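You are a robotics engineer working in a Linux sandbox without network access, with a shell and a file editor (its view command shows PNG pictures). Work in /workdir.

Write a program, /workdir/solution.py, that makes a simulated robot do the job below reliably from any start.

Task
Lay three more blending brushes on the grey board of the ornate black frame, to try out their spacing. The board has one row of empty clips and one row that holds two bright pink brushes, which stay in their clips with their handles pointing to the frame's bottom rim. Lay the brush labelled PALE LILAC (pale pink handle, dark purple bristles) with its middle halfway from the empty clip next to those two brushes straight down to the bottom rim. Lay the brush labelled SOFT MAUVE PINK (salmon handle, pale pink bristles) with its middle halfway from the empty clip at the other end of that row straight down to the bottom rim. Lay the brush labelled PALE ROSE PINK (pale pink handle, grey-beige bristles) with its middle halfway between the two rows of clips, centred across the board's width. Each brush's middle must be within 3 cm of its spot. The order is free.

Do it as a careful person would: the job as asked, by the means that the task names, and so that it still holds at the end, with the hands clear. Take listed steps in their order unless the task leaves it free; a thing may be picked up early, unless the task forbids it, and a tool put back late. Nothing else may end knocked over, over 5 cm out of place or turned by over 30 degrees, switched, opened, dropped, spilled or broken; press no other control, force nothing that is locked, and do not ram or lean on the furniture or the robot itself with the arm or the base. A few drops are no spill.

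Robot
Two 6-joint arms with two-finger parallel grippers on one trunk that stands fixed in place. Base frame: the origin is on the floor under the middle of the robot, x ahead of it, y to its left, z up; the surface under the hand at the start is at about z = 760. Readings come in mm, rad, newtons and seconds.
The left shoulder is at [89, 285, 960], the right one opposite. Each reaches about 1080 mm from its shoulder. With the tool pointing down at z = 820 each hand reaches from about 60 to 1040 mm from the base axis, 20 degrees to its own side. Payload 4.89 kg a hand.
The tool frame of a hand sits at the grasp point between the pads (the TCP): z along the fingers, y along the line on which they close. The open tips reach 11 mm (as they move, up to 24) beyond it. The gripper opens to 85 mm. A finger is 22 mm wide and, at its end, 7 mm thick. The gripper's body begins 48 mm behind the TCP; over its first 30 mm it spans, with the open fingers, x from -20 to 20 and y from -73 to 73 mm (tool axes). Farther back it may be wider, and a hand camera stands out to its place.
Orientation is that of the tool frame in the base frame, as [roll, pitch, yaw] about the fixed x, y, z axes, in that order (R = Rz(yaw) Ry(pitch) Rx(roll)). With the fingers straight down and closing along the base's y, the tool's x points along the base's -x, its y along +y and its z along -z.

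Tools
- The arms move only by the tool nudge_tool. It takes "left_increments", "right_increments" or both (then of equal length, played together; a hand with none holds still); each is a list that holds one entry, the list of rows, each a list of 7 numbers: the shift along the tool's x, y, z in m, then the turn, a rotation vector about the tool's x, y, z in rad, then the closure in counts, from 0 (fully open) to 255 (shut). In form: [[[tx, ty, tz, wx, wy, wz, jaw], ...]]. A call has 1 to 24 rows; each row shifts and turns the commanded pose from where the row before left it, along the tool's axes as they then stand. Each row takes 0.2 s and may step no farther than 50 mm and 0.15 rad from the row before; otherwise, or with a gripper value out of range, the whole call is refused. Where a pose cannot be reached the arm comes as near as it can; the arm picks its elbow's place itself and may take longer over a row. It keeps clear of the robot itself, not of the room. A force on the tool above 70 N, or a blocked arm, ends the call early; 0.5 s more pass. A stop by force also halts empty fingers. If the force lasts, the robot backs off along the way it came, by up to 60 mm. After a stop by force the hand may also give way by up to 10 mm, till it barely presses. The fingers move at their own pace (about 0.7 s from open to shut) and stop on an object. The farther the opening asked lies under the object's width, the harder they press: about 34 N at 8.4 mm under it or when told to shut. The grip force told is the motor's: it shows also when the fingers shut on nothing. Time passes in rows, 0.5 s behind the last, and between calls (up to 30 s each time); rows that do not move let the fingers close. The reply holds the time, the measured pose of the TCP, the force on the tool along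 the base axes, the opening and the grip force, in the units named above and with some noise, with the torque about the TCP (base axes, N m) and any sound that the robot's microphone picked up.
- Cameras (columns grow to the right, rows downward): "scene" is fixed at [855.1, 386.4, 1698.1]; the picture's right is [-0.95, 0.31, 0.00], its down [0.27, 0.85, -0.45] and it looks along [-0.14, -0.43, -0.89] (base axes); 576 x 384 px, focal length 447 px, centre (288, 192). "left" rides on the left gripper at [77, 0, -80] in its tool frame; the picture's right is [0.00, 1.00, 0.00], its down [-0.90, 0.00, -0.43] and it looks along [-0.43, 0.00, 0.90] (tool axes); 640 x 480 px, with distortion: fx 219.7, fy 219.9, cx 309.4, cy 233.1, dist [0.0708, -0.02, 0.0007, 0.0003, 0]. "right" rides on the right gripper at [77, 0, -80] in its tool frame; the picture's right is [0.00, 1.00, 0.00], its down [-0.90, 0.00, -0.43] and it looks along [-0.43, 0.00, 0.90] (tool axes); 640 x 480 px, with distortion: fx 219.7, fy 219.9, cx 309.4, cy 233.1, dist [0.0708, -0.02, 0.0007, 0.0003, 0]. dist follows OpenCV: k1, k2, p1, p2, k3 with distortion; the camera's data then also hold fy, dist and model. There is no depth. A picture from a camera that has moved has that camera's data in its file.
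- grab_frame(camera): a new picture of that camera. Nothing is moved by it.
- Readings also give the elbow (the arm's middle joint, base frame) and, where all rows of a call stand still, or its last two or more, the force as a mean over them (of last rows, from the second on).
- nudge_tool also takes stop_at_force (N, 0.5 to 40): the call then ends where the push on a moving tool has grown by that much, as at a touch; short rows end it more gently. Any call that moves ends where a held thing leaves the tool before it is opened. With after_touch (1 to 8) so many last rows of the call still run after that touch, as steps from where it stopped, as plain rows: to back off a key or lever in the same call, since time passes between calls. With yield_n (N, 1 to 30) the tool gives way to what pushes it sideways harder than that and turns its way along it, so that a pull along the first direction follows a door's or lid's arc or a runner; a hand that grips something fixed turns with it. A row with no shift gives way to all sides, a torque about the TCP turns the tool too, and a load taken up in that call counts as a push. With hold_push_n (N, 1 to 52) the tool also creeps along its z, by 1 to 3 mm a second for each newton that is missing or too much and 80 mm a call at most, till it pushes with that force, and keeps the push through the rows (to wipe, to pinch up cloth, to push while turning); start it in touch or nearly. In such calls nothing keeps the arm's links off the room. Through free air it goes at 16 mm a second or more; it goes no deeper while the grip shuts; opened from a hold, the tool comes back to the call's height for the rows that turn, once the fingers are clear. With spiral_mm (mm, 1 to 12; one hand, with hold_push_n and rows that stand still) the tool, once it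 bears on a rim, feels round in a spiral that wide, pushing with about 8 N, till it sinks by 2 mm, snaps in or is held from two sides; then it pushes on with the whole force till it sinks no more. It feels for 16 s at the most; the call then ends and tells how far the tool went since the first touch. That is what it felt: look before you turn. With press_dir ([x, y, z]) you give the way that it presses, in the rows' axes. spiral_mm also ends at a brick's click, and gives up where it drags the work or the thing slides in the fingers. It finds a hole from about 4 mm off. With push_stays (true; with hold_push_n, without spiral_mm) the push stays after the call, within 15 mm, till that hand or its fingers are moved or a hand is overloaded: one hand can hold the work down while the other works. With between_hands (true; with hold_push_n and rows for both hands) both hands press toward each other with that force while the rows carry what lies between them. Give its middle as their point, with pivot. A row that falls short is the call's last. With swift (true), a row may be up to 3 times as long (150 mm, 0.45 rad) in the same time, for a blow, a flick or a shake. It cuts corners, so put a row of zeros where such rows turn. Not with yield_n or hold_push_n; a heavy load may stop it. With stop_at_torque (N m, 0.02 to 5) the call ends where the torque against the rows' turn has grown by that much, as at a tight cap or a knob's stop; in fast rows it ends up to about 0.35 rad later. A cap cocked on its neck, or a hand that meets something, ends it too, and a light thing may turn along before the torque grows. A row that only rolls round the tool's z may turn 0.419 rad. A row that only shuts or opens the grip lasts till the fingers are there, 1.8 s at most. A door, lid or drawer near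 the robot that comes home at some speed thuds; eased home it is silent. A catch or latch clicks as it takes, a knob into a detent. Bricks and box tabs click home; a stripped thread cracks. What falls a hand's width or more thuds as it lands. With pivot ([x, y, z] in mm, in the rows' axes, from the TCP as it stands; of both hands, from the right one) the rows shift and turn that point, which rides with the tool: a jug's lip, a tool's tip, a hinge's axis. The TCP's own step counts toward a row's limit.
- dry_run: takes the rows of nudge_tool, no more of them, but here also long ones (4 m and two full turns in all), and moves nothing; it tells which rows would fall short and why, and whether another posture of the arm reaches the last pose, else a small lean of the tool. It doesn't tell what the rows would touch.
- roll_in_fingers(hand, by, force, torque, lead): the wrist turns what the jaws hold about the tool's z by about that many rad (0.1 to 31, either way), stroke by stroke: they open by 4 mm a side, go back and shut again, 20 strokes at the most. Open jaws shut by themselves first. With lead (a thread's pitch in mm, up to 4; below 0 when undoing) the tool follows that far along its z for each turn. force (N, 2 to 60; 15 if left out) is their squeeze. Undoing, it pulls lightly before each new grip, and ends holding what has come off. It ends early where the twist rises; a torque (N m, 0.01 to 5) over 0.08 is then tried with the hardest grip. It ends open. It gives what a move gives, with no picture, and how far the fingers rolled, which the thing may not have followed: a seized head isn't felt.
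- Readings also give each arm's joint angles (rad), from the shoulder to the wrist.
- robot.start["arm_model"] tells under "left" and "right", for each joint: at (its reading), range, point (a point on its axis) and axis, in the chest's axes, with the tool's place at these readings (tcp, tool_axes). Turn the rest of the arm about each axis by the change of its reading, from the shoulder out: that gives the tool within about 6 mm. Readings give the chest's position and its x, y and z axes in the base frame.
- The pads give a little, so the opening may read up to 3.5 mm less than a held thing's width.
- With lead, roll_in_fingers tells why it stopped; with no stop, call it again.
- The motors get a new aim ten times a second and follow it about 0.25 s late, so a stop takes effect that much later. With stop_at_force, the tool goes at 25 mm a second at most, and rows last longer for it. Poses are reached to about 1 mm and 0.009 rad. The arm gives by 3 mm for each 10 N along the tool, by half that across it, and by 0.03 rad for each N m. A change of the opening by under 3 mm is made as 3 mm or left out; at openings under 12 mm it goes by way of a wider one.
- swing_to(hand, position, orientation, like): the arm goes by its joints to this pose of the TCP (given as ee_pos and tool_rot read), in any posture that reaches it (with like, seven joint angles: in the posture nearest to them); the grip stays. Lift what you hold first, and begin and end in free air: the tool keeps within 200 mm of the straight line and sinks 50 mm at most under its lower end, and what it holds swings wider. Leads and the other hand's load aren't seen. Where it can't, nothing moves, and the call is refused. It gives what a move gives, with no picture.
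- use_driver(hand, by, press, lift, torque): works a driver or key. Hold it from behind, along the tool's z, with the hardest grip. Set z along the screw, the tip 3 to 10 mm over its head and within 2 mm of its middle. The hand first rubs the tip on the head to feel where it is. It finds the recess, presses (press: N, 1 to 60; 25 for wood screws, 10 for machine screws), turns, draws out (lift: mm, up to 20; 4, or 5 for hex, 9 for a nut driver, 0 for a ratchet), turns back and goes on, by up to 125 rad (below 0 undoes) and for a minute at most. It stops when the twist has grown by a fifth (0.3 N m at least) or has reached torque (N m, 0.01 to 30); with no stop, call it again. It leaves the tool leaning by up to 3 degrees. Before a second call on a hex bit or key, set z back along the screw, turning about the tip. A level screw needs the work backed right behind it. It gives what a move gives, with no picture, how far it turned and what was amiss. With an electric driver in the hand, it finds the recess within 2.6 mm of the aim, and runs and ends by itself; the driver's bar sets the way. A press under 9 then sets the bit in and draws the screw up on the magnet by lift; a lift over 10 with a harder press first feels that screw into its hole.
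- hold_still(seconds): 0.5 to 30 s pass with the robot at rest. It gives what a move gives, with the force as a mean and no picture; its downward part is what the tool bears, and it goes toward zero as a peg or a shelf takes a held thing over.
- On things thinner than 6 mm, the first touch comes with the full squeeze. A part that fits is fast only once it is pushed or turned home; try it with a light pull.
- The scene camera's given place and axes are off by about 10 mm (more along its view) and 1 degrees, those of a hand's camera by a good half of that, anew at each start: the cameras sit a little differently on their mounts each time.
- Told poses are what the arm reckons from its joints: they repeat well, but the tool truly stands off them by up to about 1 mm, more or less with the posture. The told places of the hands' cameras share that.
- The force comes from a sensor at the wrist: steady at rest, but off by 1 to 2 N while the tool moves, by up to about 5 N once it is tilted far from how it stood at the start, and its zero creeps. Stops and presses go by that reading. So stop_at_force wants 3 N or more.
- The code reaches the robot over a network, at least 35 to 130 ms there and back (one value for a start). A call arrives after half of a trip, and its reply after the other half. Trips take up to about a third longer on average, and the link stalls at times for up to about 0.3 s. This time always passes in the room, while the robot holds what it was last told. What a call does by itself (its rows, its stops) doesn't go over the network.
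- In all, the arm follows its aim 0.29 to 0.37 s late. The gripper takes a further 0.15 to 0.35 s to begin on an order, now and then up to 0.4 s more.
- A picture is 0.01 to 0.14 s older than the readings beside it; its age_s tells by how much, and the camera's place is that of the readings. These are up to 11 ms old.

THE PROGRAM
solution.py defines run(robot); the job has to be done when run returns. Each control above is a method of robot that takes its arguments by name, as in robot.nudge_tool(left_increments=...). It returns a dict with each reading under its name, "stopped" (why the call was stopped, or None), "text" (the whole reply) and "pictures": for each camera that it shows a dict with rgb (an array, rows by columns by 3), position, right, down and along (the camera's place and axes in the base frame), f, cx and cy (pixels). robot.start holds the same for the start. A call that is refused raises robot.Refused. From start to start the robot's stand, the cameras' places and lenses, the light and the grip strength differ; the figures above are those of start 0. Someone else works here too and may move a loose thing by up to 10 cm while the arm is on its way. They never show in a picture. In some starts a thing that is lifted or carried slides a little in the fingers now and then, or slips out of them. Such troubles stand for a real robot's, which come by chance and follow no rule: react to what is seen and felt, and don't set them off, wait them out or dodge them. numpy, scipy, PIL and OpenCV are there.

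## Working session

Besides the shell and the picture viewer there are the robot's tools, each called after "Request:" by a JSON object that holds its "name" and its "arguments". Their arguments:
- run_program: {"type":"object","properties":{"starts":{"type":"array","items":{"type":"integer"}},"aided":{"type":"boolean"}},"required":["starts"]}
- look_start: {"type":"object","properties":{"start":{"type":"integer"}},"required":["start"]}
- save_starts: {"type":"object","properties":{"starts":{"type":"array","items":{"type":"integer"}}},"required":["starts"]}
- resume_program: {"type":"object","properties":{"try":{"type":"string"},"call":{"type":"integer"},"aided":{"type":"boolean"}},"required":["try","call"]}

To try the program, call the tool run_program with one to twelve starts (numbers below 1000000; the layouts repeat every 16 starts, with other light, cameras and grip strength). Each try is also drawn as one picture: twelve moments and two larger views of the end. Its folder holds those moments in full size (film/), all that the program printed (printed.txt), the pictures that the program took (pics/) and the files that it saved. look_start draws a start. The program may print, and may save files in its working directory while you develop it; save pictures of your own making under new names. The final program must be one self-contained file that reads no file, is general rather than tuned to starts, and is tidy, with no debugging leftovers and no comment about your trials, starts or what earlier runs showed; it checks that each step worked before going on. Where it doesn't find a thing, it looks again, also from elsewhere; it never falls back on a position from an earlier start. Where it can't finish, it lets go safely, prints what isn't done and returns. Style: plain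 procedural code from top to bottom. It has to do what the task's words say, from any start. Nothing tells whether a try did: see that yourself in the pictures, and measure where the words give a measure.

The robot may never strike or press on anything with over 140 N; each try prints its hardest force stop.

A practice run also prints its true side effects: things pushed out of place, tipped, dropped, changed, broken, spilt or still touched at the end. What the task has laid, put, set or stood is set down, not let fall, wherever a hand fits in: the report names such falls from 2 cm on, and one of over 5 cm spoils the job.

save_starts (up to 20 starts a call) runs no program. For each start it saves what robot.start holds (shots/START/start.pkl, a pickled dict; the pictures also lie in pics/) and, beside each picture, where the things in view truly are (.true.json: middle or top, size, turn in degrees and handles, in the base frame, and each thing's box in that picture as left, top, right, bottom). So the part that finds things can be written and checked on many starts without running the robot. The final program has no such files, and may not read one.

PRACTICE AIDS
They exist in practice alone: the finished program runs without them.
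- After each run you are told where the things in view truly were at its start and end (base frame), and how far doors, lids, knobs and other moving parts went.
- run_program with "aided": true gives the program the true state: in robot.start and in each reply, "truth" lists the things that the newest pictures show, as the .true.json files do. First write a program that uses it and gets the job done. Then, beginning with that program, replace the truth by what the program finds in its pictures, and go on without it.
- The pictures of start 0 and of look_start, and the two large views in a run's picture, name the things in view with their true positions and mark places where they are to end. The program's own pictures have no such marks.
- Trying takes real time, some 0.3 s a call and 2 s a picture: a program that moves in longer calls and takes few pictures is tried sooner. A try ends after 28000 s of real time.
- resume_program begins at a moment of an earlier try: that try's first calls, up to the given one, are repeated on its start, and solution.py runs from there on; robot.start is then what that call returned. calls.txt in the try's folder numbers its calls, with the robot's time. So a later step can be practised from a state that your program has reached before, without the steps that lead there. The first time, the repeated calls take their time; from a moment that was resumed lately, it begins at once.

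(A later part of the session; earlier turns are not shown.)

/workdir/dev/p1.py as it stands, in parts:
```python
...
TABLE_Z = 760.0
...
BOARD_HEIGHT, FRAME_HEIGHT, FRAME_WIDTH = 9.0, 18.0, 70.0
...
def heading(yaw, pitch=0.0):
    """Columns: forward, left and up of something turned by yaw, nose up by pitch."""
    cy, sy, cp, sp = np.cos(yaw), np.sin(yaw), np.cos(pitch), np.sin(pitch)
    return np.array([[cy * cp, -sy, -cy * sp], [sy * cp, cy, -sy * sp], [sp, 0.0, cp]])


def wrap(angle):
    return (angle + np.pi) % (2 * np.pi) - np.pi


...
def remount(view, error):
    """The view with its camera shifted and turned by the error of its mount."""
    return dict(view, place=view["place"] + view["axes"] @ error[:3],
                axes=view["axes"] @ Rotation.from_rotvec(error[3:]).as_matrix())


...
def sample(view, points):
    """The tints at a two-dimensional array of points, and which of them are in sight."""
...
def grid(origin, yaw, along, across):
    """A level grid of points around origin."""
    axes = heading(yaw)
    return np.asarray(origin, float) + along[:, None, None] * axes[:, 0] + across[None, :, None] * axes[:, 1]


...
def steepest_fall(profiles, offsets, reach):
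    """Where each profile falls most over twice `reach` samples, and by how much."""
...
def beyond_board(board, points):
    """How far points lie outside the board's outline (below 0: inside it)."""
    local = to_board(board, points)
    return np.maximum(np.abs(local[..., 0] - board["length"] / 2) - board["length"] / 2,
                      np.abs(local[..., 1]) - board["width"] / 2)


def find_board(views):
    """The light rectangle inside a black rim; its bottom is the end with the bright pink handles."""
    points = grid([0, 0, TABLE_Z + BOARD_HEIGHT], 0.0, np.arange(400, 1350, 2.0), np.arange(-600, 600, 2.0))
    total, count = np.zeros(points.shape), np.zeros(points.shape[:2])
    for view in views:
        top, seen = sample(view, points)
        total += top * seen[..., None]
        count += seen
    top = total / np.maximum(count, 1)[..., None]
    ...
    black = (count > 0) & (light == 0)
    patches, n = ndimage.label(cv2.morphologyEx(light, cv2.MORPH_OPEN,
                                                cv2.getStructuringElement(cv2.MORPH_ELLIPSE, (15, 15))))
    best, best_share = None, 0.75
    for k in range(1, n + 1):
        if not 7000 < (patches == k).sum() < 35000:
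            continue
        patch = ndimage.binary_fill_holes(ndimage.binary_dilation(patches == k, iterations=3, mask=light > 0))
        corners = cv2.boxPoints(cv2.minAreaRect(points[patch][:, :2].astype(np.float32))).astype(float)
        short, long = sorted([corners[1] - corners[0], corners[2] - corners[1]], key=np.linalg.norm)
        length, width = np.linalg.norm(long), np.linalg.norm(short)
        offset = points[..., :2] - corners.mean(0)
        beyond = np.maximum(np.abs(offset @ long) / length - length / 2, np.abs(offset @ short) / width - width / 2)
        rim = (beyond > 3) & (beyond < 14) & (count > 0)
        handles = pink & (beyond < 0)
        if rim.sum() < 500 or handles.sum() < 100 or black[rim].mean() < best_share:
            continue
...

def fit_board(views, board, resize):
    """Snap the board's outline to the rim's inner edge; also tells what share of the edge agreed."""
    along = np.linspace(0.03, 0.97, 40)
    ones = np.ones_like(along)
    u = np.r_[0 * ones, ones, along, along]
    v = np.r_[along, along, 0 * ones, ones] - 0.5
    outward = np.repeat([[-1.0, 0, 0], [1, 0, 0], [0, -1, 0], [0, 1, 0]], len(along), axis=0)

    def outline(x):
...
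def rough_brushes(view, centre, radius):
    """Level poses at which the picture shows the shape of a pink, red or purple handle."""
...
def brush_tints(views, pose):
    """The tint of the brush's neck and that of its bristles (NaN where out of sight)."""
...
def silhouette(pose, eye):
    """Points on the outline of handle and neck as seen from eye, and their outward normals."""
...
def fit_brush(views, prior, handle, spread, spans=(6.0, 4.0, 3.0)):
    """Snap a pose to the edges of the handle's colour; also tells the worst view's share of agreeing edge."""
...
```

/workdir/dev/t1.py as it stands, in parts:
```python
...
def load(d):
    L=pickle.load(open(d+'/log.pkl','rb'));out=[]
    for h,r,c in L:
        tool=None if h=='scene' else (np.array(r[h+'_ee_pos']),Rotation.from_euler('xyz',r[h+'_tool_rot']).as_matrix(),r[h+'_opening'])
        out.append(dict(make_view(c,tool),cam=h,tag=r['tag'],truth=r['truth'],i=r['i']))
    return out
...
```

View /workdir/dev/a.png

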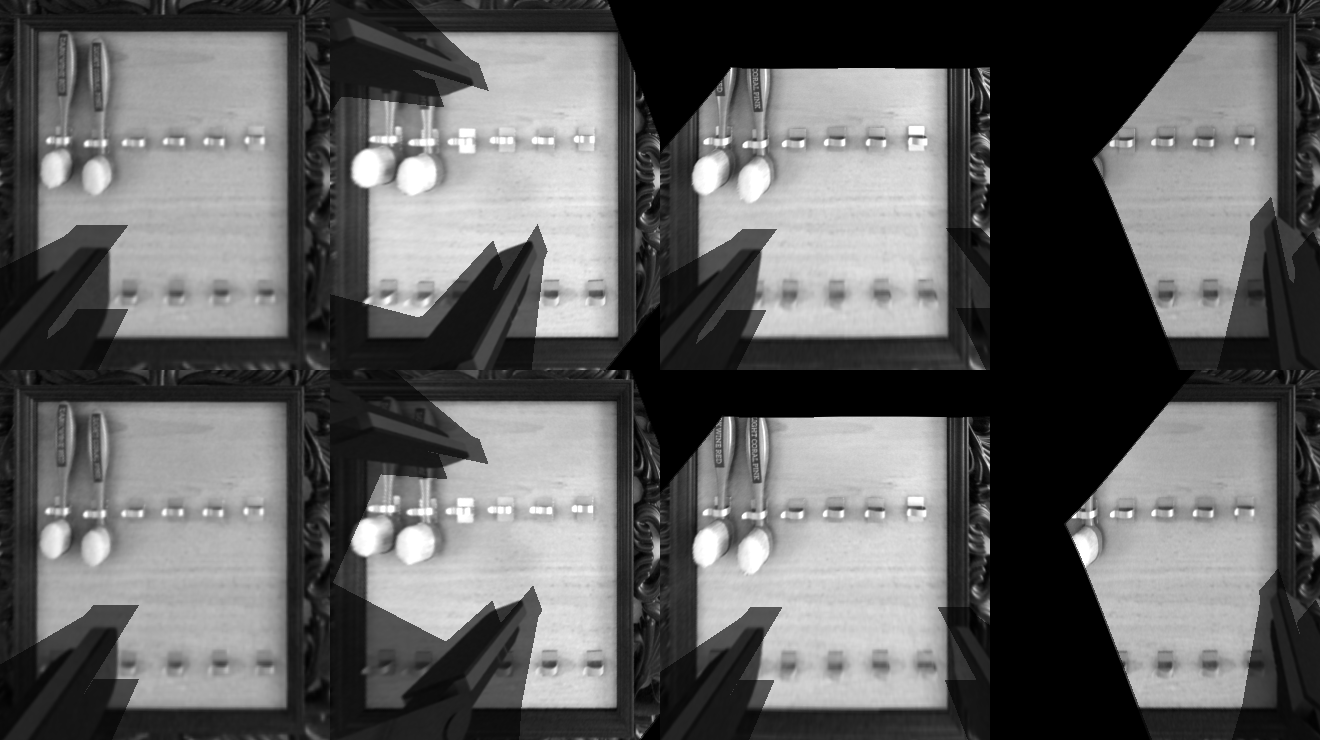

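```bash
cd /workdir; python3 - <<'E'
s=open('dev/p1.py').read()
a=s.index('        corners = cv2.boxPoints');b=s.index('def fit_board')
s=s[:a]+'''        handles = pink & ndimage.binary_dilation(patch, iterations=5)
        if handles.sum() < 100:
            continue
        soft = ndimage.gaussian_filter(patch.astype(float), 3)
        slope = (np.gradient(soft, axis=0) + 1j * np.gradient(soft, axis=1))[ndimage.minimum_filter(count, 15) > 0]
        square = np.angle((np.abs(slope) * np.exp(4j * np.angle(slope))).sum()) / 4
        yaws = wrap(square + np.arange(4) * np.pi / 2)
        sizes = [extent(points[patch] @ heading(yaw)[:, 0]) for yaw in yaws]
        turn = int(np.ptp(sizes[1]) > np.ptp(sizes[0]))
        if points[handles].mean(0) @ heading(yaws[turn])[:, 0] > np.mean(sizes[turn]):
            turn += 2
        along, across = sizes[turn], sizes[(turn + 1) % 4]
        board = {"origin": heading(yaws[turn]) @ [along[0], np.mean(across), TABLE_Z + BOARD_HEIGHT],
                 "yaw": yaws[turn], "length": np.ptp(along), "width": np.ptp(across)}
        rim = (np.abs(beyond_board(board, points) - 9) < 6) & (count > 0)
        if rim.sum() > 500 and black[rim].mean() > best_share:
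            best, best_share = board, black[rim].mean()
    return best


'''+s[b:]
s=s.replace('''def find_board(views):''','''def extent(values):
    """The range over which values lie at least half as densely as they mostly do."""
    counts, edges = np.histogram(values, np.arange(values.min() - 7, values.max() + 9, 2.0))
    dense = np.flatnonzero(ndimage.uniform_filter1d(counts, 3) > np.median(counts) / 2)
    return edges[dense[0]], edges[dense[-1] + 1]


def find_board(views):''')
open('dev/p1.py','w').write(s)
E
python3 dev/t1.py | grep -E "left|none" | cut -c1-80
cat > dev/t4.py <<'E'
from t1 import *
E=pickle.load(open('dev/E.pkl','rb'));T={};ERR={};tt=[]
for d in sorted(glob.glob('runs/004_*')):
    V=load(d);g=np.array(V[0]['truth'][1]['top'])
    for h in ('left','right'):
        S=[remount(v,E[d,h]) for v in V if v['cam']==h]
        for v,tag in ((S[0],'high'),(S[4],'close')):
            t=time.time();c=np.r_[g[:2]+[0,22+(170 if h=='left' else -170)],766]
            R=rough_brushes(v,c,190);tt.append(time.time()-t)
            for p in R:
                n,hd=brush_tints([v],p)
                if np.isnan(n[0]):continue
                q,sh=fit_brush([v],p,n,[10,10,1e-3,.1,1e-4]);n,hd=brush_tints([v],q)
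                k=q[:2]-g[:2]+[846,-32]
                names={'lilac':(825,-229),'rose':(866,226),'mauve':(878,269),'violet':(837,-260),'greylav':(828,-294),'plum':(826,-323),'mid':(829,-353),'indigo':(822,-379),'salmon':(874,305),'cherry':(871,342),'wine':(872,-105),'coral':(879,-70)}
                nm=min(names,key=lambda a:np.linalg.norm((k-names[a])*[.5,1]));e=k-names[nm]
                if np.linalg.norm(e)>12: nm='false'
                T.setdefault((nm,tag),[]).append(np.r_[n*100,hd*100,sh*100,e])
for k in sorted(T):
    a=np.array(T[k]);print(k,len(a),' '.join('%.0f..%.0f'%(np.nanmin(a[:,i]),np.nanmax(a[:,i]))+(' |' if i in(2,5) else '') for i in range(7)),a[:,7:].mean(0),a[:,7:].std(0))
print(np.mean(tt))
E
python3 dev/t4.py 2>&1 | tail -30
```

```text
0 left [-48.5  22.4] [  0.1 305.  248.8  94. ] 1.3
10 left [-50.   22.8] [ -0.8 311.2 251.2  99.5] 1.2
11 left [-48.4  21.8] [ -0.2 304.5 247.9  99.2] 1.1
12 left [-48.9  20.6] [  0.2 307.4 250.4  95.3] 1.0
2 left [-48.5  22.2] [ -0.  307.1 250.   96.8] 1.0
3 left [-47.6  21.7] [ -0.3 307.3 249.9  95.9] 1.0
4 left [-49.7  23.1] [ -0.7 307.2 249.   98.3] 1.2
5 left [-50.   20.7] [ -0.6 310.1 251.5  98.3] 1.2
6 left [-49.1  22.4] [ -0.2 307.  249.7  96.6] 1.1
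7 left [-49.7  21.3] [ -0.5 305.6 247.8 100. ] 1.1
8 left [-48.6  21.6] [  0.  306.1 249.2  97.6] 1.1
9 left [-50.8  21. ] [ -0.4 310.7 252.6  98.3] 1.1
/workdir/dev/t4.py:20: RuntimeWarning: All-NaN slice encountered
  a=np.array(T[k]);print(k,len(a),' '.join('%.0f..%.0f'%(np.nanmin(a[:,i]),np.nanmax(a[:,i]))+(' |' if i in(2,5) else '') for i in range(7)),a[:,7:].mean(0),a[:,7:].std(0))
('cherry', 'close') 12 41..47 5..7 45..49 | 45..48 5..6 29..31 | 69..97 [1.1 0. ] [1.4 1.2]
('cherry', 'high') 11 26..35 5..6 50..62 | 41..48 4..7 27..34 | 36..75 [ 4.2 -0.6] [3.2 2. ]
('coral', 'close') 10 39..41 15..16 49..63 | nan..nan nan..nan nan..nan | 44..55 [-4.4  6.3] [4.1 1. ]
('coral', 'high') 12 29..36 12..15 64..69 | 1..2 -4..-4 95..101 | 55..63 [9.  1.7] [0.9 0.6]
('false', 'close') 73 0..52 -4..33 39..106 | -5..20 -2..8 4..103 | 15..54 [-24.1   2.8] [44.8  6.6]
('false', 'high') 122 -1..43 -2..37 37..109 | -4..23 -6..11 13..118 | 0..68 [-21.9   8.2] [57.7 19.4]
('greylav', 'close') 12 10..11 10..11 87..96 | -10..-9 8..9 31..35 | 68..96 [3.9 0.1] [4.3 0.4]
('greylav', 'high') 12 9..10 9..10 84..101 | -10..-8 8..10 26..31 | 45..68 [3.9 0.2] [4.  1.6]
('lilac', 'close') 12 11..11 10..10 78..95 | 20..22 14..16 29..31 | 48..81 [-0.6  0.1] [0.5 0.7]
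('lilac', 'high') 12 8..9 9..10 86..101 | 17..19 15..16 28..35 | 55..59 [-0.4  1.7] [0.6 0.8]
('mauve', 'close') 12 14..15 -4..-3 80..83 | 8..10 1..1 73..78 | 72..95 [-0.6 -0.9] [0.7 0.8]
('mauve', 'high') 12 13..14 -3..-3 72..81 | 9..10 0..1 71..76 | 63..72 [ 1.  -1.7] [1.2 1.3]
('mid', 'close') 12 10..11 26..28 68..80 | -1..-0 -0..0 98..113 | 65..85 [3.1 0.3] [4.3 0.7]
('mid', 'high') 12 8..9 23..24 72..88 | -1..-0 -0..0 96..115 | 55..65 [1.3 1.2] [1.5 1.6]
('plum', 'close') 12 11..11 11..12 86..96 | -28..-25 26..27 39..44 | 45..89 [4.7 0.3] [3.4 0.5]
('plum', 'high') 12 9..10 9..11 85..105 | -27..-25 25..26 37..46 | 37..61 [6.6 0.6] [3.9 1.5]
('rose', 'close') 12 6..7 -1..-0 83..87 | 3..4 -3..-2 76..81 | 59..83 [-1.3 -0.7] [1.7 1. ]
('rose', 'high') 9 6..6 -1..-1 85..90 | 4..4 -3..-2 77..80 | 71..76 [ 0.9 -1.7] [0.9 1.2]
('salmon', 'close') 12 21..22 -3..-3 73..78 | 37..38 8..9 38..40 | 72..89 [ 1.6 -0.2] [2.4 1. ]
('salmon', 'high') 12 17..19 -2..-1 71..76 | 37..38 8..9 37..39 | 68..73 [ 3.  -1.1] [1.9 1.6]
('violet', 'close') 12 10..11 9..10 87..95 | 25..27 -11..-9 57..60 | 68..76 [-0.2  0.1] [0.5 0.4]
('violet', 'high') 12 9..10 8..9 83..99 | 26..28 -9..-8 50..56 | 52..68 [-0.1 -0.1] [0.7 1. ]
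('wine', 'close') 1 49..49 33..33 63..63 | nan..nan nan..nan nan..nan | 54..54 [0.2 8.4] [0. 0.]
('wine', 'high') 12 39..52 23..35 54..59 | 1..1 -3..-3 96..106 | 57..73 [3.2 0.4] [5.8 0.6]
1.6097028603156407
```

```bash
cd /workdir; cat > dev/t5.py <<'E'
from t1 import *
E=pickle.load(open('dev/E.pkl','rb'));ims=[];RES={}
H={2:(.065,-.005),4:(.145,-.035),0:(.11,.10)}
for d in sorted(glob.glob('runs/004_*')):
    V=load(d)
    for v in V:
        if v['tag'] not in('close','hover'):continue
        v=remount(v,E[d,v['cam']]);t=v['truth'][v['i']];p=np.r_[t['centre'][:2],765.5,np.radians(t['yaw']),0]
        handle=np.array(H[v['i']])
        q,sh=fit_brush([v],p,handle,[10,10,1e-3,.1,1e-4])
        offsets=np.arange(-4,4.1,.2);edge,normal=silhouette(q,v['place'])
        top, seen = sample(v, edge[:, None] + offsets[:, None] * normal[:, None])
        alike = np.interp(top[..., :2] @ handle / (handle @ handle), [0.1, 1.0, 1.8, 2.8], [0, 1, 1, 0])
        shift, fall = steepest_fall(alike * np.clip((top[..., 2] + top[..., 0] - 0.15) / 0.3, 0, 1), offsets, 5)
        shift[~(seen.all(1)&(fall>.2))]=np.nan
        RES.setdefault((v['i'],v['tag']),[]).append(np.r_[(shift[:34:3]+shift[34:68:3])/2,shift[71],q[:2]-p[:2],np.degrees(q[3]-p[3]),sh*10])
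        if d[-2:] in('t0','11','t9') and v['tag']=='close':
            P=grid(q[:3],q[3],np.arange(-85,90,.25),np.arange(-18,18,.25));top,_=sample(v,P)
            a=np.interp(top[..., :2] @ handle / (handle @ handle), [0, 2], [0, 1]);im=np.dstack([np.hstack([top[...,2]*.9,a])]*3)*255
            for e in edge:
                w=v['place']+(e-v['place'])*(q[2]-v['place'][2])/(e[2]-v['place'][2]);l=(w-q[:3])@heading(q[3])
                for o in(0,144):cv2.circle(im,(int(round((l[1]+18)*4))+o,int(round((l[0]+85)*4))),1,(0,0,255),-1)
            if v['i']!=4: ims.append(im)
cv2.imwrite('dev/a.png',np.hstack(ims).clip(0,255).astype(np.uint8))
import warnings;warnings.simplefilter('ignore')
for k in sorted(RES):print(k,np.nanmedian(RES[k],0),np.nanstd(RES[k],0)[-4:])
E
python3 dev/t5.py
```

```text
(0, 'close') [ 0.7  0.3  1.1  0.4  0.8  1.3  1.   0.8  0.7  0.8  0.6  0.6  0.  -0.6  0.1  0.2  5.7] [0.5 0.7 0.5 0.9]
(0, 'hover') [ 0.7  0.5  1.2  1.4  0.8  0.9  0.8  0.6  0.5  0.6  0.5  0.5  0.  -0.5  0.5 -0.3  7.7] [0.6 0.6 0.6 0.7]
(2, 'close') [ nan  0.8  0.9  0.7  0.7  0.9  0.8  0.5  0.3  0.2  0.1  0.2  0.  -1.1 -0.7 -0.   7.7] [0.8 0.8 0.3 0.3]
(2, 'hover') [ 1.1  0.8  0.8  0.5  0.6  0.8  0.6  0.2  0.1  0.3  0.1  0.4  0.  -0.6 -1.1  0.   7.9] [0.7 1.  0.3 0.7]
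(4, 'close') [ 0.7  0.5  0.6  0.4  0.6  0.8  0.9  0.5  0.4  0.2  0.   0.1  0.  -1.1 -0.5 -0.7  9.1] [0.8 0.7 0.3 0.7]
(4, 'hover') [ 0.8  0.6  0.5  0.4  0.6  0.7  0.8  0.3  0.2  0.1  0.1  0.2  0.  -0.9 -0.9 -0.8  9.5] [0.6 0.8 0.3 0.7]
```

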